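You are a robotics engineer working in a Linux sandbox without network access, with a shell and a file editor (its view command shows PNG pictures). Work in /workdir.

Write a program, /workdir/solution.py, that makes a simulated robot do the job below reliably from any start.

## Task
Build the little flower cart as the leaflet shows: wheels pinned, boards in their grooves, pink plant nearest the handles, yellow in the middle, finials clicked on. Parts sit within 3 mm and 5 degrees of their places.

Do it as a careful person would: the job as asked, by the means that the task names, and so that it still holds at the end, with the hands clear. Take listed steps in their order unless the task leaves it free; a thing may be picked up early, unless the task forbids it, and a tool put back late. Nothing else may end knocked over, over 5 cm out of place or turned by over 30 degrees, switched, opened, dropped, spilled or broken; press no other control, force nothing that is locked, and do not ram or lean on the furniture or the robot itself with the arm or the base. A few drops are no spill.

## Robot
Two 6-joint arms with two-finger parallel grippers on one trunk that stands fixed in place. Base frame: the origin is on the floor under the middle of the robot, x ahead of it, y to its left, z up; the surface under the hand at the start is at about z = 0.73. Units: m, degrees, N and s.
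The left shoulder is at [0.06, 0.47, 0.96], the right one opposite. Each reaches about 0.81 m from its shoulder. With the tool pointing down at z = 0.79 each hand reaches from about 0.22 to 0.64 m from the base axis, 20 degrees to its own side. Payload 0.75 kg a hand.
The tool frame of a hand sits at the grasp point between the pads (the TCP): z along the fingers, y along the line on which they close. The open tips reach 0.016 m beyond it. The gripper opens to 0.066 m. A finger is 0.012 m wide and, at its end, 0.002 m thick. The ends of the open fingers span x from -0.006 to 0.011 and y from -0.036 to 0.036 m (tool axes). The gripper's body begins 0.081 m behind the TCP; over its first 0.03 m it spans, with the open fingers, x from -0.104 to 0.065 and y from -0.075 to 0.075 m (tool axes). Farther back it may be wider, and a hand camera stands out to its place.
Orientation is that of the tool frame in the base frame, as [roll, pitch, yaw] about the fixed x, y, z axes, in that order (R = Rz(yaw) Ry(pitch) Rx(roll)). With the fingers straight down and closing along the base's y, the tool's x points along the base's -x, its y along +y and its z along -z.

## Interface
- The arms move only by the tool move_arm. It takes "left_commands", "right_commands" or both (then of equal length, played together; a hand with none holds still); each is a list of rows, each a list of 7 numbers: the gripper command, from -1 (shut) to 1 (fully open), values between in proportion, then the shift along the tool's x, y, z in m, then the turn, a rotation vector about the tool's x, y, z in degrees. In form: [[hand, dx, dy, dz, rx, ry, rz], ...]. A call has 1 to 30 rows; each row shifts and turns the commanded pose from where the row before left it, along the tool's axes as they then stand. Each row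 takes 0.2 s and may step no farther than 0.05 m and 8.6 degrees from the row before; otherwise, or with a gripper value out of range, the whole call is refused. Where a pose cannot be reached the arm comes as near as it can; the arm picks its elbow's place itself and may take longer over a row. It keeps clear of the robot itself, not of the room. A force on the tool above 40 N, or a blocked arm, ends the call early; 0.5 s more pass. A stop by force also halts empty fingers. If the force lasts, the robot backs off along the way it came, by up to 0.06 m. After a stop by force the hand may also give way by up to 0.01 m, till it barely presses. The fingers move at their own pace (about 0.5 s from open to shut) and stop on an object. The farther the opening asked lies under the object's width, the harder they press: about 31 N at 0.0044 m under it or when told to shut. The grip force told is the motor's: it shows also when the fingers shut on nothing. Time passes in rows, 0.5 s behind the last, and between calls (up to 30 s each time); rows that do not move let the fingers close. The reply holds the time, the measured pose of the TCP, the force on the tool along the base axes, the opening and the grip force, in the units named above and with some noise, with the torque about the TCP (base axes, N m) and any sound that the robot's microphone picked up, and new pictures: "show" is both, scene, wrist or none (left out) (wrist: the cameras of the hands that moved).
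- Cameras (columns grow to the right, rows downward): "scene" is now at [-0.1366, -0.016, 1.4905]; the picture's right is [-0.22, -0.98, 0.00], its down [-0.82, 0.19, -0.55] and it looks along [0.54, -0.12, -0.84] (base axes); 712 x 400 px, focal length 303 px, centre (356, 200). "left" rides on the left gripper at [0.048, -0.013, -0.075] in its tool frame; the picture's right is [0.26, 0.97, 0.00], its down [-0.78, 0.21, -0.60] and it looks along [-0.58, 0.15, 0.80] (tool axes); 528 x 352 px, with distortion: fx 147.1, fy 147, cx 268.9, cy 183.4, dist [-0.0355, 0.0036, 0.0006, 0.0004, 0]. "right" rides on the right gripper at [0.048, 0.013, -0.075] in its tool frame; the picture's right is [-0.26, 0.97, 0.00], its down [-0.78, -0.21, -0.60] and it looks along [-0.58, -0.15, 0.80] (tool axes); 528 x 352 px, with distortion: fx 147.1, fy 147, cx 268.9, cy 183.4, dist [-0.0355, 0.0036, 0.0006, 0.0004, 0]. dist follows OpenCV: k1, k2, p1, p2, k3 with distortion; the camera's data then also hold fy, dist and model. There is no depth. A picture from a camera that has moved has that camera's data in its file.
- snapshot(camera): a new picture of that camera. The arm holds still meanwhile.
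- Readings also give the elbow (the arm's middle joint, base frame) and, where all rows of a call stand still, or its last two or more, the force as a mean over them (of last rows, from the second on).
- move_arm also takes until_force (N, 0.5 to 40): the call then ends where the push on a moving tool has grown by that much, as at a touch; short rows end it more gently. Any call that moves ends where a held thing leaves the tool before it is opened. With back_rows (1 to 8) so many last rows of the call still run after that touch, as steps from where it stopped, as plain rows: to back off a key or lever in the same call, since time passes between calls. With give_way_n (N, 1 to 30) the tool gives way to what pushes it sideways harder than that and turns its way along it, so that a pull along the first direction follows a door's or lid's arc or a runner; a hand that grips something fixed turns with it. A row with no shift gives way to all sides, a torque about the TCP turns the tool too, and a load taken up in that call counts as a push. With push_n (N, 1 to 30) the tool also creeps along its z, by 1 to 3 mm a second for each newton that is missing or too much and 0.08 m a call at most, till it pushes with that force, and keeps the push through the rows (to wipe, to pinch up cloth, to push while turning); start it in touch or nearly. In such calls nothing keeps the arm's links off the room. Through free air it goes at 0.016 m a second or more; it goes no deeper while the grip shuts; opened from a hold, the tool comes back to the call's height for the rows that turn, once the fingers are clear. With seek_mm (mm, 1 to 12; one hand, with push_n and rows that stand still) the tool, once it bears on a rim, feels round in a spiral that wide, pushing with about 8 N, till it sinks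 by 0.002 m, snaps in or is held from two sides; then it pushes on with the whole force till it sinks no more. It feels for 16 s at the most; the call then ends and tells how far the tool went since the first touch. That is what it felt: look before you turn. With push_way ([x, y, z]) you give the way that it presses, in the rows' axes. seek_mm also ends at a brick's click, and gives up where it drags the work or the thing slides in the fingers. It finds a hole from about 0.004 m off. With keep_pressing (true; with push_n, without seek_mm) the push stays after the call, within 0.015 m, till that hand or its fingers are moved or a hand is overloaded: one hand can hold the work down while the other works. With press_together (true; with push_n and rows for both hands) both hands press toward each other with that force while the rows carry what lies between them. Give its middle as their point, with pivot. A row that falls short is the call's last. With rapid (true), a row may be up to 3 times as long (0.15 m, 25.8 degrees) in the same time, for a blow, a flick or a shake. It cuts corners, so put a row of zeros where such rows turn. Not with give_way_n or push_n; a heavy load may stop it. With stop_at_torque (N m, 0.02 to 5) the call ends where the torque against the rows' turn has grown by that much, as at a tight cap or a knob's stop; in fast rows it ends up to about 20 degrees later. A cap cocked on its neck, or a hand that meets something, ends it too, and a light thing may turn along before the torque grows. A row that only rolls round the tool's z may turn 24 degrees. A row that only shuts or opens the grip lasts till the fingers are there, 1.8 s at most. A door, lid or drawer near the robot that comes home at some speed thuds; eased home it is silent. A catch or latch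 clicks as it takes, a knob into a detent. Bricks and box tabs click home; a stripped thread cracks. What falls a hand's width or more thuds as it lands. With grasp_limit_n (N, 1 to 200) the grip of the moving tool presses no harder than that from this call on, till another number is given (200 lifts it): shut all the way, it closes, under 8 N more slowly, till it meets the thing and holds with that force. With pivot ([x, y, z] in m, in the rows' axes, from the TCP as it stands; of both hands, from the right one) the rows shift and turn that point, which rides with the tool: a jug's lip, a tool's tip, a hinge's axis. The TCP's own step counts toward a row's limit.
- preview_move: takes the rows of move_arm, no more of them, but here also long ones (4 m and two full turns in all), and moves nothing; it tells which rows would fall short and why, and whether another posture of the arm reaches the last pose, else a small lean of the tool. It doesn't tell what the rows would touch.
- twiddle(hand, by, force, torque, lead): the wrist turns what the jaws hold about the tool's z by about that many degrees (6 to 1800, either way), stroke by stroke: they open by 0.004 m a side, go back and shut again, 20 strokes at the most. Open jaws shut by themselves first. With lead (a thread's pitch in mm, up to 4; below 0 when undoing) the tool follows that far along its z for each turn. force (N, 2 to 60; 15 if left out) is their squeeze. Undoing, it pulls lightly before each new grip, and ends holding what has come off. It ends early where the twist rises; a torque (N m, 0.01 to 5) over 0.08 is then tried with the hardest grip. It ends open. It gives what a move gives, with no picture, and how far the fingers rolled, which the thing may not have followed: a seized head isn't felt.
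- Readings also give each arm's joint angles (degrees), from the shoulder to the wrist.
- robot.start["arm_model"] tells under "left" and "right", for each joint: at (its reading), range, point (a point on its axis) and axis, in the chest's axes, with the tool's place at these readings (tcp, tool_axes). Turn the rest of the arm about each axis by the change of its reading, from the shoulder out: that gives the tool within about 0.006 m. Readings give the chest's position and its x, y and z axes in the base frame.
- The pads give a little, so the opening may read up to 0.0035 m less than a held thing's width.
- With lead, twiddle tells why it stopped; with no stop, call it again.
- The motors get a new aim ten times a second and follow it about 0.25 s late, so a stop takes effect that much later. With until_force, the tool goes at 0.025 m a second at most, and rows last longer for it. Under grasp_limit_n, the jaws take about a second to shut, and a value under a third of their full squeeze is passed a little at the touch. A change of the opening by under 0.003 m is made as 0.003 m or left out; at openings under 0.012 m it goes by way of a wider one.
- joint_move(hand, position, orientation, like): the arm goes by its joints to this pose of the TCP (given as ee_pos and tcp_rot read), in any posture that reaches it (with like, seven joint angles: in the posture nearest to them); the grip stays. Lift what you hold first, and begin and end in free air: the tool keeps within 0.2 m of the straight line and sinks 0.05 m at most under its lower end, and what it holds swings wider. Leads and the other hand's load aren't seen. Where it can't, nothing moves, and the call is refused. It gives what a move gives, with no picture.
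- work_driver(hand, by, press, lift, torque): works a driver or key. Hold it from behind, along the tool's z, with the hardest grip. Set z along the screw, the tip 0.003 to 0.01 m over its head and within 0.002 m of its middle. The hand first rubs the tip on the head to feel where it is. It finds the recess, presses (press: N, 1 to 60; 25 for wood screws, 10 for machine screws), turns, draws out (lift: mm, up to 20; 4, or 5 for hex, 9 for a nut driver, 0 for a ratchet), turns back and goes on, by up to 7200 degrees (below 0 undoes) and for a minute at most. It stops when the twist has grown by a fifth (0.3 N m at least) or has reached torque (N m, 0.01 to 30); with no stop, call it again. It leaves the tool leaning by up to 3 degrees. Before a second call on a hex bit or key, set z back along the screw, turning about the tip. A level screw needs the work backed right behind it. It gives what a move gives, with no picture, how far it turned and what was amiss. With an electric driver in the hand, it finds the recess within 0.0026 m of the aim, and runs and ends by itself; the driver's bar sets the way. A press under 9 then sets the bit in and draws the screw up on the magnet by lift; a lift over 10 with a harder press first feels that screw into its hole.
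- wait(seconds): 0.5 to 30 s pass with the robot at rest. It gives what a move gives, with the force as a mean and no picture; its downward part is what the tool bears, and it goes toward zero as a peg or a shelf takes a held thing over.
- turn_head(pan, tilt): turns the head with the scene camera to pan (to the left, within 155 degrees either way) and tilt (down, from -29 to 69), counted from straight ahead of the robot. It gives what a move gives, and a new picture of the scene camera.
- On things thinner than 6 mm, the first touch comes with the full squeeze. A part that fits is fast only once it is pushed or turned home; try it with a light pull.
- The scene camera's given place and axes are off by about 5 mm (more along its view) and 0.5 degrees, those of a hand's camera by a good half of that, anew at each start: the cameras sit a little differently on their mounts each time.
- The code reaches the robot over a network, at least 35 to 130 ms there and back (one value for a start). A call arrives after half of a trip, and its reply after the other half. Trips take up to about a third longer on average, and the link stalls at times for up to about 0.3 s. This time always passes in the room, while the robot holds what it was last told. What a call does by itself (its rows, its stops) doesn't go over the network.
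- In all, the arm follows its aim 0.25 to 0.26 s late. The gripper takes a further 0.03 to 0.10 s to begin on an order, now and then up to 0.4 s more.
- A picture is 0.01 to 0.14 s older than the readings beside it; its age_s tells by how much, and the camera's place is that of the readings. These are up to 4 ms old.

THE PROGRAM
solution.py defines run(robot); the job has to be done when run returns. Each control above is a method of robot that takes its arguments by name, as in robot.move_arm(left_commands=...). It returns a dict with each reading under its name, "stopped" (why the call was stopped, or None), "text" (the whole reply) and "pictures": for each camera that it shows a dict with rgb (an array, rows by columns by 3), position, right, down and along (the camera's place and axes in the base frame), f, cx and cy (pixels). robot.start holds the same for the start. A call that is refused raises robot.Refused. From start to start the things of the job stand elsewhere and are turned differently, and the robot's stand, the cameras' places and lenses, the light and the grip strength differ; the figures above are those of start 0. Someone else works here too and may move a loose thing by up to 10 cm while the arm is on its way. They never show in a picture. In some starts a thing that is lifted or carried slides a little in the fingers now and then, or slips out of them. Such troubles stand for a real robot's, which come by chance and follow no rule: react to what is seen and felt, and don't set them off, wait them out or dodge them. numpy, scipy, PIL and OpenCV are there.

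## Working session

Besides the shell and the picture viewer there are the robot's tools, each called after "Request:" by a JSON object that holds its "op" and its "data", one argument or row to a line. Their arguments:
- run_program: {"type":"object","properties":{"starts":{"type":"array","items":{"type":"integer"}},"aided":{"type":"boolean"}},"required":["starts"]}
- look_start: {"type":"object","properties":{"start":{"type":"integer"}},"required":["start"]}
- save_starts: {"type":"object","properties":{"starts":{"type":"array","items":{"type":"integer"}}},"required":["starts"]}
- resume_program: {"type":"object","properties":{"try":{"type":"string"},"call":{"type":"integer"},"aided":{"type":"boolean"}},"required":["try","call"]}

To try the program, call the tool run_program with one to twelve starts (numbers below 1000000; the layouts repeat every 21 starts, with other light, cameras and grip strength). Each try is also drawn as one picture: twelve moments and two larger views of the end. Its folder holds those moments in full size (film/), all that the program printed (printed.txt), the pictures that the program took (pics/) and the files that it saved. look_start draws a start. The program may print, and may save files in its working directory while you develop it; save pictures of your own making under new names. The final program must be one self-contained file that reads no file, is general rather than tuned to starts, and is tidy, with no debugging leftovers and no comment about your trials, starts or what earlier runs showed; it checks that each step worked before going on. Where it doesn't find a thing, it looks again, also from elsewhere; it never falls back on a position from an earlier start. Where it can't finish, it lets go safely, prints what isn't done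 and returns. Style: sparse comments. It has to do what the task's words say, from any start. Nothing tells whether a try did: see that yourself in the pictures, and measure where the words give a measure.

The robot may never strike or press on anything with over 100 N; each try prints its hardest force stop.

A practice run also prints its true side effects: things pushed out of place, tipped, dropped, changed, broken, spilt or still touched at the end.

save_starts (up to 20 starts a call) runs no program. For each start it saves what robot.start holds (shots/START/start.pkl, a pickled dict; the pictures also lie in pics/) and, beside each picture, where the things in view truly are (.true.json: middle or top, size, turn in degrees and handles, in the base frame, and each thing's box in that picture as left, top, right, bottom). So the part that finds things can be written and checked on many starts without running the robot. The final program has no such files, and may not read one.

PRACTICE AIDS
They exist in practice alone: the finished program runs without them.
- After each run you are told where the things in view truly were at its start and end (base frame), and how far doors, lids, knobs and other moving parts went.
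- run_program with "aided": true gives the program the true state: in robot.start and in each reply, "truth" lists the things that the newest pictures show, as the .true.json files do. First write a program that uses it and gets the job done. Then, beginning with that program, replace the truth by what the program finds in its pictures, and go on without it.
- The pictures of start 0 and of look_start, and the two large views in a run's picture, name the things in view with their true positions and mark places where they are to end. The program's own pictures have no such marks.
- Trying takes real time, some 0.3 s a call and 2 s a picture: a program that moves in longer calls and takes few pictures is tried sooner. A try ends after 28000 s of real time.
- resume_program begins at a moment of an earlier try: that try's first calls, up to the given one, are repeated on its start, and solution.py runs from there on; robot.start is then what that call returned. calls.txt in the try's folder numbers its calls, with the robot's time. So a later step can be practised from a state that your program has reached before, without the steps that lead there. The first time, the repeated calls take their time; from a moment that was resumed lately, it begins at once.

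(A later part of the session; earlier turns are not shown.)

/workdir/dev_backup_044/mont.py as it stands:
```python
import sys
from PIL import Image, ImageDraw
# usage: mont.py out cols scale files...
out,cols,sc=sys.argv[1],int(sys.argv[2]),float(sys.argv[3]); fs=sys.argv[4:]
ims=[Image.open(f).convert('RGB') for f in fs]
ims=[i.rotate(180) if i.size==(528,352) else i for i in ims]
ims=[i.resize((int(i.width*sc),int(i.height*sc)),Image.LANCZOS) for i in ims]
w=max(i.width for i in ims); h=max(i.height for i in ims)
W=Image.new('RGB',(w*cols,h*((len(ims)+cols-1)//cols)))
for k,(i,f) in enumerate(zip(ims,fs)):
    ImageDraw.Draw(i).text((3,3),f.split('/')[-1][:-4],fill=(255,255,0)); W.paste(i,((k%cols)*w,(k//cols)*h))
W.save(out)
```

```bash
cd /workdir && cat dev/60_eyes.py && cat dev/25_edges.py
```

```text
# ---------------------------------------------------------------- finding and watching the parts

ON_TABLE = sigmas((10, 10, 0.1), (0.05, 0.05, 5))
RACKED = {'wheel rack': [(name, (x, y, z), R) for y in (-30, 30) for name, x, z, R in
                         (('wheel', -45, 52, rx(90)), ('pole', 65, 6, UPRIGHT), ('linch pin', 15, 27, UPRIGHT))],
          'board rack': [(name, (0, y, 25), UPRIGHT) for name, y in (('side board', -50), ('side board', 0), ('tail board', 50))]}


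class Part(Thing):
    """A part of the kit. It is awry once it has fallen or slid, and may then lie or hang anyhow."""

    def __init__(self, world, name):
        self.kind, self.inspected, self.awry, self.last_seen = KINDS[name], False, False, None
        self.shunned = []
        super().__init__(world, name, self.kind.shape)

    def middle(self):
        return put(self.pose(), self.shape.centre)

    def held(self):
        return isinstance(self.parent, Arm)

    def lose(self):
        self.last_seen = self.middle() if self.found() else self.last_seen
        self.parent, self.T, self.inspected = None, None, False

    def unsettle(self):
        if self.held():
            self.loosen(sigmas((3, 0.2, 3), (1, 9, 1)), PAD)
        elif self.awry and not self.parent:
            self.loosen(sigmas(4, 6), self.middle())
        else:
            self.loosen(sigmas(1, min(0.1 / self.shape.radius, 2.5)) if self.parent else ON_TABLE / 2.5)

    def level(self):
        """Takes it as standing flat on the table again."""
        d = np.r_[0, 0, TABLE - self.T[2, 3], cross(self.T[:3, 2], EZ)]
        self.set(None, nudged(self.T, d), ON_TABLE / 10)


class Eyes:
    def __init__(self, robot):
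        self.robot, self.world = robot, World()
        world = self.world
        self.arms = [Arm(world, robot, side) for side in ('left', 'right')]
        self.head = Thing(world, 'scene')
        Thing(world, 'plinth', PLINTH, T=pose((0, 0, TABLE)))
        self.leaflet = Thing(world, 'leaflet', LEAFLET)
        self.racks = [Part(world, name) for name in RACKED]
        self.parts = [Part(world, name) for name in ('canopy', 'chassis', *(c + ' plant' for c in PLANTS), 'finial', 'finial')]
        (self.canopy, self.cart), self.slots = self.parts[:2], leaflet_steps()
        self.surveyed, self.chance = False, np.random.default_rng(0)
        for rack in self.racks:
            for name, place, R in RACKED[rack.name]:
                self.parts.append(Part(world, name))
                self.parts[-1].set(rack, pose(np.multiply(place, MM), R), sigmas((0.7, 0.7, 0.3), 1))

    def other(self, arm):
        return self.arms[arm is self.arms[0]]

    def loose(self):
        return [p for p in self.racks + self.parts if p.parent is None]

    def group(self, part):
        """A part with the larger things that ride on it."""
        return [part] + [p for p in self.parts if p is not part and p.rides_on(part) and p.shape.radius > 0.03]

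    def route(self, arm, posture, more=(), effort=1500):
        return None if posture is None else Room(arm, more=more).route(posture, arm.beads(), effort)

    def go(self, arm, posture, more=()):
        way = self.route(arm, posture, more)
        if way is None:
            raise Trouble(f'no free way for the {arm.side} arm')
        arm.follow(way)

    def park(self, arm, more=()):
        posture = arm.reach(pose(arm.shoulder * (1, 1.17, 1) + (0.24, 0, 0.09), ry(180)))
        if abs(posture - arm.posture()).max() > 5:
            self.go(arm, posture, more)
        arm.open_wide()

    def park_both(self, more=()):
        for arm in sorted(self.arms, key=lambda arm: arm.load is not None):
            self.park(arm, more)

    def sight(self, arm=None):
        camera = arm.camera if arm else self.head
        if arm:
            arm.call('wait', seconds=0.5)
        view = View(self.robot.snapshot(camera=camera.name)['pictures'][camera.name])
        if camera.T is None:
            camera.set(None, view.told, sigmas(5, 0.5))
        return Sight(self.world, camera, view)

    def look(self, arm, *parts):
        """A picture from a hand. The fingers and the larger things in it set the camera's place right."""
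        sight = self.sight(arm)
        if not arm.load:
            sight.fit(*arm.fingers)
        marks = [p for p in self.racks + self.parts
                 if p.found() and p.shape.radius > 0.03 and not any(map(p.rides_on, self.arms))]
        marks = marks and list(itertools.compress(marks, sight.trace(*marks).edges.seen > 6))
        if marks:
            sight.fit(*marks, doubting=[arm, *marks])
        for part in self.loose():
            if part in sight.amiss and part.shape.radius > 0.03:
                place = part.middle()
                self.find_anew(part, sight)
                if np.linalg.norm(part.middle() - place) > 0.025 or sight.presence(part) < -0.2:
                    sight.moved.append(part)
        for part in parts:
            if part not in sight.found:
                sight.fit(part, doubting=[part])
        return sight

    def places(self, part, sight, near=None, room=0.002, least=0):
        """Where a picture may show a part, clear of other things, as (quality, middle, [(pose, doubt), ...]).

        What is awry may lie on or against another thing.
        """
        others, points = [p for p in self.racks + self.parts if p.found() and p is not part], skin(part.shape, 0.008, 0)[:, :3]
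        riders, places = [(p.shape, p.T) for p in self.parts if p.parent is part], []
        supports = [(p, height) for p, height in zip((*self.racks, self.cart), (0.027, 0.018, 0.06)) if part.awry and p in others]
        rests, close = [rest for rest in part.kind.rests if part.awry or rest.cost < FALLEN], sight.camera is not self.head
        apart = 0.05 if close and part is self.canopy else 0.012  # its stripes repeat
        for quality, T, rest in Search(sight).find([(part.shape, pose())] + riders, rests, near, least, supports):
            middle = put(T, part.shape.centre)
            if all(p.distance(middle) > (room if p.name != part.name else 0.004 if p.inspected and close else 0.01)
                   for p in others if p.name == part.name or not part.awry):
                gap = gaps([(p.shape, p.pose()) for p in others], put(T, points), 0).min() if part.awry else 1
                if gap < -0.01 or gap > 0.012 and rest.cost == PROPPED:
                    continue
                if all(np.linalg.norm(place[1] - middle) > apart for place in places):
                    places.append((quality, middle, []))
                best, _, rivals = min(places, key=lambda place: np.linalg.norm(place[1] - middle))
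                if not rivals or quality > best - 0.25 and close:
                    rivals.append((T, ON_TABLE + (gap < 0.012) * sigmas((0, 0, 8), (12, 12, 0))))
        return places

    def choose(self, part, sight, rivals):
        """Sets a part at that one of some (pose, doubt) which the edges bear out best; the first has an advantage."""
        def place(T, sigma):
            self.world.P = kept.copy()
            part.set(None, T, sigma)
            if part.shape.radius < 0.05:
                part.loosen(sigmas(0, (0, 0, 15)))
                sight.assume(part, 0.06)
            return sight.trace(*self.group(part))

        if part in (self.cart, *self.racks):
            rivals = [(T @ pose(R=R), sigma) for T, sigma in rivals for R in HALF]
        kept = self.world.P
        first, *scores = [place(*rival).run(1000).score if rivals[1:] else 0 for rival in rivals]
        place(*rivals[np.argmax([1.08 * first + 0.7, *scores])])

    def find(self, part, sight, near=None):
        """Searches a picture for a part on the table.

        A small one needs more evidence if it lies beside something like it, or if its edges fade in the shade.
        """
        part.lose()
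        close, small = sight.camera is not self.head, part.shape.radius < 0.03
        for quality, _, rivals in self.places(part, sight, near, 0.002 if close else 0.01)[:3]:
            self.choose(part, sight, rivals[:6])
            fits = bool(sight.fit(part))
            hidden, alike, dark = sight.around(part) if small else (0, 0, 0)
            least = (0.25 if fits else 0.7 if dark > 0.5 else np.inf) if close else (0.14 if fits else 0.25)
            distinct = alike < 0.1 or alike < 0.25 and close and fits and quality > 0.45
            if distinct and sight.presence(part) + quality > least:
                part.inspected = close and fits and hidden < 0.2
                self.world.strangers = [s for s in self.world.strangers if s.distance(part.middle()[None])[0] > 0.005]
                return True
        part.T = None
        return False

    def find_anew(self, part, sight):
        """Searches for a thing that seems to have shifted; it keeps its place unless another is found."""
        T = part.T
        if not self.find(part, sight):
            part.set(None, T, ON_TABLE / 2)

    def glance(self):
        """Checks from the head that the loose things are where they were, and searches for the others."""
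        sight = self.sight()
        for part in self.loose():
            if part.found():
                presence, fit = sight.presence(part), sight.trace(*self.group(part)).run(300)
                if presence < -0.1 or fit.seen > 40 and fit.match < 0.45 and presence < 0.4:
                    part.lose()
                elif fit.seen > 40 and fit.match < 0.3:
                    self.find_anew(part, sight)
        for part in self.loose():
            if not part.found():
                self.find(part, sight)
        return sight

    def overview(self):
        self.park_both()
        sight = self.glance()
        self.world.strangers = Search(sight).strangers()
        return sight

    def views(self, arm, target, near, far, room, cost):
        """Postures with a free view of a point: the best for each of eight sides."""
        tools, ways, distance = viewpoints(arm, target, near, far)
        cost = cost(ways) + arm.strain(tools) * 0.4 + distance / 0.03
        k = np.flatnonzero(cost < np.inf)
        if not len(k):
            return []
        points = np.einsum('nij,mj->nmi', tools[k, :3], np.c_[OUTPOSTS, np.ones(len(OUTPOSTS))]).reshape(-1, 3)
        gap = np.minimum(gaps(room.bodies, points, 0), points[:, 2] - TABLE).reshape(len(k), -1).min(1)
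        k = k[gap > 0.022]
        sides, balls, found = np.arctan2(ways[k, 1], ways[k, 0]) // (np.pi / 4), hand_beads(WIDEST), []
        for side in np.unique(sides):
            for i in sorted(k[sides == side], key=cost.take)[:25]:
                free = cast(room.bodies, target - ways[i] * distance[i], ways[i:i + 1])[0][0] > distance[i] - 0.03
                if free and room.clearance([arm.postures(tools[i])], balls) > 0.015:
                    found.append((cost[i], arm.postures(tools[i])))
                    break
        return sorted(found, key=lambda view: view[0])

    def peer(self, point, arms=None, near=0.14, side=np.zeros(3)):
        """A look at a point from above, or rather from one side, with the hand that gets there best; None if none does."""
        views = [(cost, i, posture) for i, arm in enumerate(self.arms) if arm in (arms or self.arms) and not arm.load
                 for cost, posture in self.views(arm, point, near, 0.3, Room(arm, alone=True),
                                                 lambda ways: 6 * ways @ (EZ + side))]
        for _, i, posture in sorted(views, key=lambda view: view[0])[:3]:
            self.park(self.arms[1 - i])
            way = self.route(self.arms[i], posture)
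            if way:
                self.arms[i].follow(way)
                self.arms[i].open_wide()
                return self.look(self.arms[i])
        return None

    def foresee(self, arm, posture, things, measure):
        """What a measure of doubt would come to after a picture of the things from this posture."""
        world, kept = self.world, (arm.q, arm.drift, self.world.P.copy(), None)
        arm.stands_at(chain(arm.shoulder, posture - arm.offsets)[2])
        for thing in things:
            Sight(world, arm.camera, arm.view).assume(thing)
        doubt = measure()
        arm.q, arm.drift, world.P, arm.known = kept
        return doubt

    def find_leaflet(self, sight):
        """It leans at the far side of the table. If it is not made out, it counts among the strangers."""
        self.leaflet.T, foot = None, Shape([box(WHITE, (0, 3), (-210, 210), (0, 60))])
        for _, T, _ in Search(sight).find([(foot, pose()), (LEAFLET, pose())], [Rest(UPRIGHT, 1)]):
            if T[0, 3] > 0.68:
                self.leaflet.set(None, T, sigmas((15, 25, 0.1), (0.05, 2, 2)))
                sight.fit(self.leaflet)
                break

    def survey(self):
        self.park_both([(Shape([box(UNKNOWN, (200, 900), (-600, 600), (730, 900))]), pose())])
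        self.robot.turn_head(pan=0, tilt=42)
        self.find_leaflet(self.overview())
        evidence = collections.Counter()
        for arm, rack in zip(self.arms, self.racks[::-1]):
            for thing, near in ((self.cart, 0.24), (rack, 0.2), (rack, 0.14)):
                sight = thing.found() and self.peer(thing.middle(), [arm], near)
                if sight:
                    self.shows(thing, sight, thing.middle())
                for part in self.racks + self.parts if sight else ():
                    if part.found() and (part in sight.found or part.parent in sight.found):
                        evidence[part] += sight.presence(part)
        for part, seen in evidence.items():
            part.inspected = seen > 0.3 and part.found()
            if part.parent and seen < -0.25:
                part.lose()
        for part in self.loose():
            with contextlib.suppress(Missing):
                if not part.found():
                    self.inspect(part)
        self.surveyed = True

    def sits(self, part, holder, T, least=0.05):
        """Whether close looks show a part at T on a rack or on the cart."""
        part.set(holder, T, sigmas(1, 1.5))
        evidence = 0
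        for side in (0 * EX, 0.7 * EY, -0.7 * EY):
            sight = self.peer(part.middle(), side=side)
            if sight:
                if part not in sight.found and part.shape.radius > 0.03:
                    sight.fit(part, doubting=[part])
                belied = part in sight.amiss and part not in sight.found
                evidence += min(sight.presence(part), -0.15 if belied else 1)
            if abs(evidence) > 0.3:
                break
        part.inspected = evidence > least
        if not part.inspected:
            part.parent = part.T = None
        return part.inspected

    def shows(self, part, sight, place):
        """Whether a close picture shows a part on the table near a place."""
        if part not in sight.found or sight.presence(part) < 0.3:
            return self.find(part, sight, place)
        if part in (self.cart, *self.racks):
< truncated lines 304-312 >
...lf, part, sight):
        """Whether a part that is awry, and may be propped up anyhow, looks right from another side too."""
        for _ in range(3 * (part.awry and part.shape.radius > 0.03)):
            place = part.middle()
            side = rz(110) @ unit((sight.eye() - place) * (1, 1, 0))
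            sight = self.peer(place, near=0.13 + part.shape.radius * 0.6, side=0.7 * side)
            if not sight or (part in sight.found or sight.fit(part, doubting=[part])) and sight.presence(part) > 0.35:
                break
            if not self.find(part, sight, place):
                return False
        return True

    def lies(self, part, place):
        """Whether close looks show a part on the table near a place."""
        for slope in (0.1, 0.5):
            sight = self.peer(place, near=0.13 + part.shape.radius * 0.6, side=self.aslant(slope))
            if sight and self.shows(part, sight, place) and part.inspected:
                return self.borne_out(part, sight)
        part.inspected = bool(sight) and part.found()
        return part.inspected

    def stowed(self, part):
        """Whether a missing part is in a free place of its rack, or in its slot if it was last seen there."""
        places = [(rack, pose(np.multiply(place, MM), R))
                  for rack in self.racks for name, place, R in RACKED[rack.name] if name == part.name]
        if self.cart.found() and part.last_seen is not None:
            places += [(self.cart, slot.T) for slot in self.slots if slot.name == part.name
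                       and np.linalg.norm(put(self.cart.pose(), slot.T[:3, 3]) - part.last_seen) < 0.03 + part.shape.radius]
        for holder, T in places:
            self.inspect(holder)
            taken = any(p.found() and p.name == part.name and np.linalg.norm((p.pose() - holder.pose() @ T)[:3, 3]) < 0.015
                        for p in self.parts)
            if not taken and self.sits(part, holder, T):
                return True
        return False

    def inspect(self, part):
        """Makes sure of a part from close by; searches for it if it is not there."""
        if part.held():
            return
        if part.parent:
            self.inspect(part.parent)
        if part.found() and (part.inspected or
                             (self.sits(part, part.parent, part.T) if part.parent else self.lies(part, part.middle()))):
            return
        hint = part.last_seen
        for attempt in range(2):
            sight = self.overview()
            if part.found() and self.lies(part, part.middle()):
                return
            part.lose()
            part.last_seen = hint
            if not attempt and hint is not None and self.stowed(part):
                return
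        leads = [middle[:2] for _, middle, _ in self.places(part, sight, room=-0.003, least=-0.15)]
        places = lattice((0.3, 0.48, 0.66), (-0.2, -0.4, 0, 0.2, 0.4, 0.56))
        if hint is not None:
            leads, places = [hint[:2], *leads], sorted(places, key=lambda place: np.linalg.norm(place - hint[:2]))
        for place in [*leads[:5], *places]:
            sight = self.peer(np.r_[place, TABLE + 0.01], near=0.18, side=self.aslant(0.25))
            if sight and self.find(part, sight):
                if self.borne_out(part, sight) if part.inspected else self.lies(part, part.middle()):
                    return
            part.lose()
        part.last_seen = hint
        if not self.stowed(part):
            raise Missing(f'the {part.name} is not to be seen')


# ---------------------------------------------------------------- model edges against picture edges

def shade(colour, normal):
    return np.log(COLOURS[colour] * (0.63 + 0.37 * normal[..., 2:]) + 25)


class Edges:
    """The visible edge points of some of the bodies, with the step in colour expected across each."""

    def __init__(self, view, cam, bodies, wanted):
        eye, lines = cam[:3, 3], []
        for k, (shape, T) in enumerate(bodies[i] for i in wanted):
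            far = max(np.linalg.norm(put(T, shape.centre) - eye), 0.08)
            step = 2.0 ** (round(2 * np.log2(3 * far / view.f[0])) / 2)
            local, tangent = shape.outline(put(inv(T), eye), step)
            lines.append((np.full(len(local), k), local, *put(inv(cam) @ T, [local, local + tangent * step / 100])))
        owner, local, p, beside = map(np.concatenate, zip(*lines))
        uv = view.project(p)
        run = (view.project(beside) - uv) * 100
        keep = view.shows(p) & (np.linalg.norm(run, axis=1) > 0.3)
        owner, local, uv, run, far = owner[keep], local[keep], uv[keep], run[keep], np.linalg.norm(p[keep], axis=1)
        normal, body = unit(run) @ [[0, 1], [-1, 0]], np.take(wanted, owner)

        def look(k, side):
            at = np.r_[uv[k] - side * normal[k], uv[k] + side * normal[k]]
            return zip(*(np.split(x, 2) for x in cast(bodies, eye, view.rays(at) @ cam[:3, :3].T)))

        (ta, ca, na, wa), (tb, cb, nb, wb) = look(slice(None), 0.06)
        slack = 0.001 + far * 0.012
        on = ((wa == body) & (abs(ta - far) < slack)) | ((wb == body) & (abs(tb - far) < slack))
        marked = (ca != cb) | ((abs(ta - tb) > 0.004) | ((na * nb).sum(1) < 0.75)) & (ca != BRASS)
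        k = np.flatnonzero(on & marked & (np.minimum(ta, tb) > far - slack) & ((ca != BLACK) | (cb != BLACK)))
        (_, ca2, na2, _), (_, cb2, nb2, _) = look(k, 1.7)
        ca, cb, na, nb = ca[k], cb[k], na[k], nb[k]
        clean = (ca == ca2) & (cb == cb2) & ((na * na2).sum(1) > 0.45) & ((nb * nb2).sum(1) > 0.45)
        change = shade(cb, np.where(clean[:, None], nb2, nb)) - shade(ca, np.where(clean[:, None], na2, na))
        light = change.mean(1, keepdims=True)
        hue, unknown = change - light, (ca * cb == UNKNOWN) & (np.maximum(ca, cb) != BLACK)
        tint = np.linalg.norm(hue, axis=1)
        self.either = np.where(unknown, tint < 0.25, (tint < 0.12) & (abs(light[:, 0]) < 0.2))
        self.shiny = ((ca == BRASS) | (cb == BRASS)) & (np.maximum(ca, cb) != BLACK)
        self.way = unit(np.where(self.either[:, None], 1, hue + 0.3 * light * ~(unknown | self.shiny)[:, None]))
        self.expected = np.maximum((change * self.way).sum(1), 0.2)
        self.weight = np.minimum(np.linalg.norm(run[k], axis=1) / 3, 1) * np.where(clean, 1, 0.3) / (1 + self.either)
        self.owner, self.local, self.uv, self.normal = owner[k], local[k], uv[k], normal[k]
        self.seen = np.bincount(self.owner, self.weight, len(wanted))
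        self.trust = self.weight / (1 + self.seen[self.owner] / 150)

    def match(self, view, reach):
        """Three candidate offsets (px along the normal) for each point, and their strengths."""
        steps, n = np.arange(-2 * reach - 1, 2 * reach + 2) / 2, self.normal[:, None]
        at = self.uv[:, None] + n * steps[:, None]
        s = ((view.sample(view.log, at + n) - view.sample(view.log, at - n)) * self.way[:, None]).sum(-1)
        s = np.where(self.either[:, None], abs(s), s)
        s = s / (abs(s) + 0.35 * self.expected[:, None])
        peak = np.where((s[:, 1:-1] >= s[:, :-2]) & (s[:, 1:-1] > s[:, 2:]), s[:, 1:-1], 0)
        best = np.argsort(-peak, 1)[:, :3]
        strength, where = np.take_along_axis(peak, best, 1), steps[1:-1][best]
        fine = where[..., None] + np.arange(-5, 6) / 2
        at = self.uv[:, None, None] + n[:, None] * fine[..., None]
        raw = view.sample(view.linear, at)
        if self.shiny.any():
            raw[self.shiny] = np.einsum('nijk,nk->nij', view.sample(view.log, at[self.shiny]), self.way[self.shiny])[..., None]
        slope = ((raw[:, :, 4:] - raw[:, :, :-4]) * (raw[:, :, 8:9] - raw[:, :, 2:3])).sum(-1)
        j = slope[..., 1:-1].argmax(-1)[..., None]
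        a, b, c = (np.take_along_axis(slope, j + i, -1)[..., 0] for i in range(3))
        sub = np.clip(0.5 * (a - c) / np.minimum(a - 2 * b + c, -1e-12), -1, 1)
        return where + (j[..., 0] - 2 + sub) / 2, np.where(strength > 0.3, strength, 0)


class Fit:
    """Nudges a camera and some bodies (six numbers each in y, prior covariance `spread`) till the edges agree.

    `riders` are the bodies that move with the camera. `match` is the share of the edges that was found.
    """

    def __init__(self, view, cam, bodies, wanted, spread, riders):
        self.view, self.cam, self.bodies, self.wanted, self.riders = view, cam, bodies, wanted, riders
        self.spread = self.after = spread
        self.firm, self.y = np.linalg.inv(spread), np.zeros(len(spread))
        self.match = self.score = self.vague = 0.0
        self.matches, self.good = np.zeros(len(wanted)), np.zeros(len(wanted), bool)
        self.trace()

    def placed(self, y):
        return nudged(self.cam, y[:6]), [nudged(self.bodies[i][1], d) for i, d in zip(self.wanted, y[6:].reshape(-1, 6))]

    def trace(self):
        cam, poses = self.placed(self.y)
        bodies = [(shape, poses[self.wanted.index(i)] if i in self.wanted else cam @ inv(self.cam) @ T if i in self.riders else T)
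                  for i, (shape, T) in enumerate(self.bodies)]
        self.edges = Edges(self.view, cam, bodies, self.wanted)
        self.seen = self.edges.seen.sum()

    def pixels(self, y):
        """Where the edge points fall for y, and how they move with it."""
        (cam, poses), e, n = self.placed(y), self.edges, len(self.edges.owner)
        T = np.array(poses)[e.owner]
        points = np.einsum('nij,nj->ni', T[:, :3, :3], e.local) + T[:, :3, 3]
        p = put(inv(cam), points)
        uv = self.view.project(p)
        D = np.stack([self.view.project(p + 1e-5 * axis) - uv for axis in cam[:3, :3]], -1) / 1e-5
        J = np.zeros((n, 2, len(poses) + 1, 6))
        J[:, :, 0] = -np.concatenate([D, cross((points - cam[:3, 3])[:, None], D)], -1)
        J[np.arange(n), :, e.owner + 1] = np.concatenate([D, cross((points - T[:, :3, 3])[:, None], D)], -1)
        return uv, J.reshape(n, 2, len(y))

    def refine(self, y, reach, scales):
        """Robust least squares on the picture's edges within reach (px); returns y and its score."""
        e = self.edges
        e.uv = self.pixels(y)[0]
        found, strength = e.match(self.view, reach)
        rows = np.arange(len(found))
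        for scale in scales:
            uv, J = self.pixels(y)
            J = np.einsum('nij,ni->nj', J, e.normal)
            miss = found - ((uv - e.uv) * e.normal).sum(1)[:, None]
            like = strength ** 2 / (1 + (miss / scale) ** 2) ** 2
            best = like.argmax(1)
            self.miss, self.like = miss[rows, best], like[rows, best]
            w = e.trust * self.like / max(scale, 0.6) ** 2
            self.after = np.linalg.inv(self.firm + (J.T * w) @ J)
            y = y + self.after @ (J.T @ (w * self.miss) - self.firm @ y)
        return y, (e.weight * self.like).sum() - 0.5 * y @ self.firm @ y

    def settle(self, y):
        if self.vague > 4:
            y = self.refine(y, 7, (4, 3))[0]
        return self.refine(self.refine(y, 4, (2.5, 1.5))[0], 2, (1, 0.8))

    def foreseen(self, trust=1.0):
        """The covariance that a good picture would leave."""
        J = np.einsum('nij,ni->nj', self.pixels(self.y)[1], self.edges.normal)
        return np.linalg.inv(self.firm + trust * (J.T * self.edges.trust) @ J)

    def guesses(self, root, weights, tries):
        """A few well separated values of y that suit the picture, by an annealed random search along the columns of root."""
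        rng, e = np.random.default_rng(1), self.edges
        k = rng.choice(len(weights), min(np.count_nonzero(weights), 250), replace=False, p=weights / weights.sum())
        uv, J = self.pixels(self.y)
        across = np.einsum('nij,ni->nj', J[k], e.normal[k]) @ root / np.sqrt(len(k))
        _, size, modes = np.linalg.svd(across, full_matrices=False)
        self.vague = max(self.vague, size[0])
        if size[0] < 1:
            return []
        size, root = size[size > 0.4], root @ modes[size > 0.4].T
        move = (J[k] @ root).reshape(-1, len(size))
        probe = (e.normal[k][:, :, None] * e.way[k][:, None]).reshape(-1, 6).astype(np.float32)
        blurs = [blur for blur in (4, 4, 3, 3, 2, 2, 1.5, 1.5, 1) if blur < max(size[0] * 0.7, 1.6)]
        count = 50 + int(tries * min(1, size[0] / 8) ** 1.5)
        z = rng.normal(size=(count, len(size))) * 1.5 * (size > min(blurs[0] / 2, size[0] / 3))
        for blur in blurs:
            at = uv[k] + (z @ move.T).reshape(len(z), -1, 2)
            s = sum(np.einsum('ijk,jk->ij', self.view.sample(g, at), probe[:, 3 * i:3 * i + 3])
                    for i, g in enumerate(self.view.slopes(blur)))
            s = np.where(e.either[k], abs(s), s)
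            score = (s / (abs(s) + 0.35 * e.expected[k])).mean(1) - 0.002 * (z * z).sum(1)
            rest, kept = z[np.argsort(-score)[:300]], []
            while len(rest) and len(kept) < 6 * blur:
                kept.append(rest[0])
                rest = rest[np.linalg.norm((rest - rest[0]) * size, axis=1) > blur]
            z = np.repeat(kept, 40, 0)
            jitter = rng.normal(size=z.shape) * np.minimum(0.6 * blur / size, 0.7) * (rng.random(z.shape) < size / blur)
            z += jitter * (np.arange(len(z)) % 40 > 0)[:, None]
        return [self.y + root @ z for z in kept[:4]]

    def choose(self, trials):
        self.y = max(trials, key=lambda trial: trial[1])[0]

    def polish(self):
        e = self.edges
        self.y, self.score = self.refine(self.y, 3, (1.2, 0.8, 0.6, 0.5))
        hit = (self.like > 0.04) & (abs(self.miss) < 0.8)
        hits, total = (np.bincount(e.owner, e.weight ** 2 * counted, len(e.seen)) for counted in (hit, 1))
        self.match, self.matches = hits.sum() / total.sum(), hits / (total + 1e-9)

    def run(self, tries=2500):
        if self.seen > 2:
            self.choose(map(self.settle, [self.y] + self.guesses(np.linalg.cholesky(self.spread), self.edges.trust, tries)))
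            self.trace()
        if self.seen <= 2:
            return self
        self.polish()
        e = self.edges
        if self.vague > 3:
            for k in np.flatnonzero((self.matches < 0.75) & (e.seen > 12) & (len(e.seen) > 1)):
                own = slice(6 * k + 6, 6 * k + 12)
                root = 1.3 * np.eye(len(self.y))[:, own] @ np.linalg.cholesky(np.linalg.inv(self.firm[own, own]))
                guesses = self.guesses(root, e.trust * (e.owner == k), tries)[:2]
                self.choose(self.refine(y, 3, (2, 1.2, 0.8)) for y in [self.y] + guesses)
            self.choose([self.refine(self.y, 2, (1, 0.8)), self.settle(self.y)])
            self.polish()
        self.good = (e.seen > 3) & (self.matches > min(0.38 + 0.02 * self.vague, 0.55))
        self.good &= e.seen[self.good].sum() > max(min(3 + 2 * self.vague, 30), 0.25 * self.seen)
        if self.good.any() and not self.good[e.owner].all():
            e.trust *= self.good[e.owner]
            self.y = self.refine(self.y, 2, (0.6, 0.5))[0]
        return self
```

```bash
cd /workdir && sed -n 1,140p dev/45_search.py; sed -n 300,315p dev/60_eyes.py
```

```text
# ---------------------------------------------------------------- reading one picture

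def unlike(seen, expected, shiny=False):
    """From 0 to 1, how little two log colours agree."""
    d = seen - expected
    light, tint = d.mean(-1), expected.std(-1) * 1.73
    hue = ((d * d).sum(-1) - 3 * light ** 2) / (0.06 + (0.15 + 0.12 * shiny) * tint) ** 2
    return 1 - np.exp(-0.5 * (hue + (light / (0.3 + 0.4 * shiny)) ** 2))


def dimmed(colour):
    """A log colour in deep shade."""
    return np.log(0.4 * np.exp(colour) + 15)


def on_bench(points):
    return (abs(points[..., 0] - 0.52) < 0.36) & (abs(points[..., 1] - 0.07) < 0.58)


FALLEN, PROPPED = 40, 50  # the costs of ways to lie that come only of a fall


class Rest:
    """A way to lie on the table, the same again after `period` degrees, with the cost of putting a part down so."""

    def __init__(self, R, period, cost=0):
        self.R, self.period, self.cost = R, period, cost

    def poses(self, shape, step, level=0):
        height = TABLE + level - (shape.hull @ self.R.T)[:, 2].min()
        return [pose((0, 0, height), rz(yaw) @ self.R) for yaw in range(0, self.period, step)]


ROUND_ABOUT = np.array([rz(a)[:2, 0] for a in range(0, 360, 6)])


def lattice(xs, ys):
    return np.stack(np.meshgrid(xs, ys), -1).reshape(-1, 2)


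class Sight:
    """A picture compared with the model of the world."""

    def __init__(self, world, camera, view):
        self.world, self.camera, self.view = world, camera, view
        self.found, self.amiss, self.moved = [], [], []

    def log(self):
        pixels = lattice(*(np.arange(5, n, 10) for n in self.view.size))
        far, colour, _, _ = self.cast(pixels)
        bare = pixels[(colour == GREY) & on_bench(self.eye() + self.rays(pixels) * far[:, None])]
        return np.log(self.view.rgb * self.balance(bare) + 25).astype(np.float32)

    def balance(self, bare):
        """A smooth gain that turns the bare table grey."""
        def terms(pixels):
            u, v = ((pixels - bare.mean(0)) / self.view.size[0] * 4).T
            return np.c_[np.ones_like(u), np.tanh(u), np.tanh(v), np.tanh(u * u)]

        if len(bare) < 60:
            return self.camera.gain
        gains, A = np.log(COLOURS[GREY] / (self.view.sample(self.view.rgb, bare) + 1)), terms(bare)
        k = np.r_[[np.median(gains, 0)], np.zeros((3, 3))]
        self.camera.gain = np.exp(k[0])
        for _ in range(4):
            w = np.exp(-((gains - A @ k) ** 2).sum(1) / 0.06)
            k = np.linalg.solve((A.T * w) @ A + np.diag([1e-3, 1, 1, 1]) * (0.02 * w.sum() + 1), (A.T * w) @ gains)
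        return np.exp(terms(lattice(*map(np.arange, self.view.size))) @ k).reshape(self.view.rgb.shape)

    def eye(self):
        return self.camera.pose()[:3, 3]

    def rays(self, pixels):
        return self.view.rays(pixels) @ self.camera.pose()[:3, :3].T

    def cast(self, pixels, without=()):
        return cast(self.world.bodies(without), self.eye(), self.rays(pixels))

    def trace(self, *things):
        solids, camera = self.world.solids(), self.camera
        J = np.concatenate([node.jacobian() for node in (camera, *things)])
        rough = [sigmas(0.12, 0.06 + 0.003 / t.shape.radius) * (3 if isinstance(t.parent, Thing) else 1) for t in things]
        noise = np.diag(np.concatenate([sigmas(0.05, 0.04), *rough]) ** 2)
        riders = [i for i, t in enumerate(solids) if camera.parent and t.rides_on(camera.parent)]
        wanted, spread = list(map(solids.index, things)), J @ self.world.P @ J.T + noise
        fit = Fit(self.view, camera.pose(), self.world.bodies(), wanted, spread, riders)
        fit.J, fit.noise = J, noise
        return fit

    def fit(self, *things, doubting=()):
        """Fits the things' edges, corrects the world by them and returns those that were found.

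        After a poor match it tries again, less sure of those in `doubting`.
        """
        fit = self.trace(*things).run()
        if doubting and fit.seen > 10 and fit.match < 0.66:
            kept = self.world.P.copy()
            for node in doubting:
                node.unsettle()
            bold = self.trace(*things).run()
            if bold.good.any() and bold.match > fit.match + 0.05 + 2 / fit.seen and bold.score > 1.15 * fit.score + 2:
                fit = bold
            else:
                self.world.P = kept
        if fit.good.any():
            self.world.correct(fit.J, fit.noise, fit.y, fit.after)
        found = list(itertools.compress(things, fit.good))
        self.found += found
        self.amiss += [t for t, seen, match in zip(things, fit.edges.seen, fit.matches)
                       if seen > (55 if t.shape.radius > 0.09 else 15) and match < 0.2]
        return found

    def assume(self, thing, trust=1.0):
        """Takes the picture to show a thing where it is expected."""
        fit = self.trace(thing)
        self.world.correct(fit.J, fit.noise, fit.y, fit.foreseen(trust))

    def presence(self, thing):
        """From -1 (its place looks empty) to 1 (it looks as it should); 0 also if that cannot be seen."""
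        points = put(inv(self.camera.pose()) @ thing.pose(), thing.shape.hull)
        if (points[:, 2] < 0.01).all():
            return 0.0
        uv = np.clip(self.view.project(points[points[:, 2] > 0.01]), 1, self.view.size - 2)
        pixels = lattice(*np.linspace(uv.min(0), uv.max(0), 30).T)
        _, colour, normal, which = self.cast(pixels)
        k = which == self.world.solids().index(thing)
        if not k.any():
            return 0.0
        behind = self.cast(pixels[k], [thing])[1:3]
        there, gone, seen = shade(colour[k], normal[k]), shade(*behind), self.view.sample(self.log, pixels[k])
        tinted, shiny = np.ptp(seen, axis=1) > 0.3, colour[k] == BRASS
        plain = ((seen.mean(1) > np.log(60)) | tinted) & (colour[k] != behind[0])
        room = (unlike(there, gone) * plain).sum() + 4 * 900 / (np.ptp(uv, axis=0).prod() + 1)
        against = [np.minimum(unlike(seen, x, gloss), np.where(tinted, unlike(seen, dimmed(x), gloss), 1))
                   for x, gloss in ((gone, False), (there, shiny))]
        return ((against[0] - against[1]) * plain).sum() / room

        """Whether a close picture shows a part on the table near a place."""
        if part not in sight.found or sight.presence(part) < 0.3:
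            return self.find(part, sight, place)
        if part in (self.cart, *self.racks):
            self.choose(part, sight, [(part.T, ON_TABLE / 4)])
            sight.fit(*self.group(part))
        part.inspected = True
        return True

    def aslant(self, slope):
        return slope * rz(self.chance.uniform(0, 360))[:, 0]

    def borne_out(self, part, sight):
        """Whether a part that is awry, and may be propped up anyhow, looks right from another side too."""
        for _ in range(3 * (part.awry and part.shape.radius > 0.03)):
            place = part.middle()
```

```bash
mkdir -p /tmp/scr && cd /tmp/scr && (timeout 200 python /tmp/t8.py "('048_start125','049_start125',3,(660,665,667,670,672,697,699,706,708,712,714,718,720))" | cut -c1-220)
```

```text
  @660 right: f0.89 {no 0.64>0.68} boardR 0.89/46~1.2 canopy 0.97/143~1.5 chassi 0.80/283~3.5 !wheel 0.16/201~4.0 !wheel 0.06/7~3.4 side 0.64/9~1.1 side 0.84/12~1.2 tail 0.94/8~1.2 ;
[(1, np.float64(2.0)), (2, np.float64(4.6)), (0, np.float64(6.9)), (3, np.float64(9.2))]
  @660 right: f0.88 {no 0.64>0.68} boardR 0.92/46~0.1 canopy 0.98/143~0.0 chassi 0.82/281~0.1 !wheel 0.14/201~0.1 !wheel 0.17/8~0.1 side 0.64/9~0.2 side 0.79/12~0.1 tail 0.93/8~0.1 ;
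  @660 right: {no 0.66>0.70} boardR 0.92/46~0.1 canopy 0.98/143~0.0 chassi 0.87/260~0.1 !wheel 0.13/191~0.1 !wheel 0.04/8~0.1 side 0.64/9~0.1 side 0.80/12~0.1 tail 0.93/8~0.1 ; {no 0.62>0.61} linch 0.62/28~1.0 ;
  @665 right: {no 0.49>0.49} chassi 0.87/262~0.2 !wheel 0.10/188~0.2 !wheel 0.02/7~0.2 ; {no 0.63>0.62} linch 0.63/29~0.2 ;
  @667 left: chassi 0.78/451~1.6 !wheel 0.30/142~1.1 wheel 0.77/15~1.8 ; {no 0.07>0.31} !linch 0.07/20~0.1 ;
#667 0s measure [[-0.5,-4.6,9.1]] doubt 2.20
   in hand [-1.1  0.3  0.2 -0.2 -0.7  0.6] cart [352.2 1.6 730.0 | 0.0 -0.0 -89.4]
  @670 right: {no 0.50>0.50} chassi 0.83/253~0.3 !wheel 0.13/177~0.2 !wheel 0.02/7~0.3 ; {no 0.38>0.46} !linch 0.38/27~0.1 ;
  @672 left: chassi 0.79/468~0.2 !wheel 0.30/141~0.2 wheel 0.52/15~0.2 ; {no 0.00>0.10} !linch 0.00/21~0.1 ;
#672 0s measure [[0.,0.1,3.7]] doubt 2.20
   in hand [-1.1  0.3  0.2 -0.2 -0.7  0.6] cart [352.2 1.5 730.0 | 0.0 -0.0 -89.4]
  @697 right: {no 0.46>0.46} chassi 0.84/197~0.4 !wheel 0.09/155~0.3 !wheel 0.29/11~0.3 ; {no 0.58>0.58} linch 0.58/26~0.1 ;
  @699 left: chassi 0.77/470~0.3 !wheel 0.30/135~0.2 wheel 0.55/12~0.3 ; {no 0.12>0.11} !linch 0.12/19~0.1 ;
#699 0s touch [[0.9,-0.8,-6.]] 
   in hand [-1.1  0.3  0.2 -0.2 -0.8  0.6] cart [352.1 1.8 730.0 | -0.0 0.0 -89.4]
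  @706 right: {no 0.43>0.41} chassi 0.78/138~0.6 !wheel 0.17/175~1.1 wheel 0.58/23~0.3 ; {no 0.28>0.27} !linch 0.28/15~0.1 ;
  @708 left: chassi 0.76/469~0.2 !wheel 0.29/122~0.2 wheel 0.59/12~0.2 ; {no 0.10>0.14} !linch 0.10/11~0.1 ;
#708 0s touch [[-2.4,0.,-15.7]] 
   in hand [-1.1  0.3  0.2 -0.2 -0.8  0.6] cart [352.2 1.3 730.0 | 0.0 -0.0 -89.9]
  @712 right: {no 0.42>0.43} chassi 0.82/140~0.2 !wheel 0.11/166~0.3 wheel 0.59/23~0.4 ; {no 0.18>0.19} !linch 0.18/17~0.2 ;
  @714 left: chassi 0.76/470~0.3 !wheel 0.31/126~0.2 wheel 0.55/11~0.3 ; {no 0.01>0.20} !linch 0.01/11~0.0 ;
#714 0s touch [[-1.3,1.2,-16.4]] 
   in hand [-1.1  0.3  0.2 -0.2 -0.8  0.6] cart [352.2 1.3 730.0 | 0.0 -0.0 -90.0]
  @718 right: {no 0.42>0.41} chassi 0.78/138~0.4 !wheel 0.13/162~0.9 wheel 0.59/23~0.3 ; {no 0.30>0.32} !linch 0.30/15~0.1 ;
  @720 left: chassi 0.78/470~0.3 !wheel 0.31/123~0.2 wheel 0.55/11~0.3 ; {no 0.00>0.38} !linch 0.00/12~0.0 ;
#720 0s touch [[-1.4,1.3,-17.1]] 
   in hand [-1.1  0.3  0.2 -0.2 -0.8  0.6] cart [352.3 0.9 730.0 | 0.0 -0.0 -90.4]
```

```bash
cd /workdir && ls runs | tail -30; cat dev/mont.py; cat dev/ov.py; ls runs/048_start125/pics | sed -n 1,200p | grep -E "06[5-9]|07[0-2]"
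```

```text
045_start105
045_start108
045_start109
046_start109
047_start111
047_start112
047_start113
047_start114
047_start115
047_start116
047_start117
047_start118
047_start119
047_start120
047_start121
047_start122
048_start123
048_start124
048_start125
048_start126
048_start127
048_start128
048_start129
048_start130
048_start131
048_start132
048_start133
048_start134
049_start124
049_start125
"""mont.py RUN n... [cols=] [scale=] -> pics/a.png from the program's own pictures"""
import sys,glob,os
from PIL import Image, ImageDraw
o=dict(a.split('=') for a in sys.argv[2:] if '=' in a); d=glob.glob('/workdir/runs/%s*'%sys.argv[1])[0]; ims=[]
for n in [a for a in sys.argv[2:] if '=' not in a]:
    f=glob.glob(d+'/pics/%03d_*.png'%int(n))[0]; im=Image.open(f).convert('RGB')
    if 'scene' not in f: im=im.rotate(180)
    else: im=im.crop((92,24,620,376))
    s=float(o.get('scale',1)); im=im.resize((int(im.width*s),int(im.height*s)),Image.BICUBIC); ImageDraw.Draw(im).text((4,4),os.path.basename(f),fill=(255,255,0)); ims.append(im)
c=int(o.get('cols',3)); w,h=max(i.width for i in ims),max(i.height for i in ims); S=Image.new('RGB',(w*min(c,len(ims)),h*((len(ims)+c-1)//c)))
for k,i in enumerate(ims): S.paste(i,(k%c*w,k//c*h))
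S.save('/workdir/pics/a.png')
"""ov.py RUN n1 n2 ... [crop=x0,y0,x1,y1] [scale=s] [raw=1] -> pics/a.png"""
import sys,glob,numpy as np
from PIL import Image, ImageDraw
o=dict(a.split('=') for a in sys.argv[2:] if '=' in a); d=glob.glob('/workdir/runs/%s*'%sys.argv[1])[0]; ims=[]
for n in [a for a in sys.argv[2:] if '=' not in a]:
    if 'raw' in o:
        f=glob.glob(d+'/pics/%03d_*.png'%int(n))[0]; im=Image.open(f).convert('RGB'); im=im.resize((im.width*2,im.height*2),Image.BICUBIC)
        if 'scene' not in f: im=im.rotate(180)
    else: im=Image.open(d+'/o%04d.jpg'%int(n))
    if 'crop' in o: im=im.crop(tuple(map(int,o['crop'].split(','))))
    s=float(o.get('scale',1)); im=im.resize((int(im.width*s),int(im.height*s)),Image.BICUBIC); ImageDraw.Draw(im).text((4,4),n,fill=(255,255,0)); ims.append(im)
c=int(o.get('cols',2)); w,h=max(i.width for i in ims),max(i.height for i in ims); S=Image.new('RGB',(w*min(c,len(ims)),h*((len(ims)+c-1)//c)))
for k,i in enumerate(ims): S.paste(i,(k%c*w,k//c*h))
S.save('/workdir/pics/a.png')
069_right.json
069_right.png
1065_right.json
1065_right.png
1070_left.json
1070_left.png
1072_right.json
1072_right.png
```

```bash
cd /workdir && python - <<'E'
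import glob
from PIL import Image, ImageDraw
d='/workdir/runs/048_start125/pics/'
ims=[]
for n in (667,672,699,720,665,670):
    f=glob.glob(d+'%03d_*.png'%n)[0]; im=Image.open(f).convert('RGB').rotate(180); ims.append(im)
S=Image.new('RGB',(528*3,352*2))
for k,i in enumerate(ims): S.paste(i,(k%3*528,k//3*352))
S.save('pics/a.png')
E
```

```text
(no output)
```

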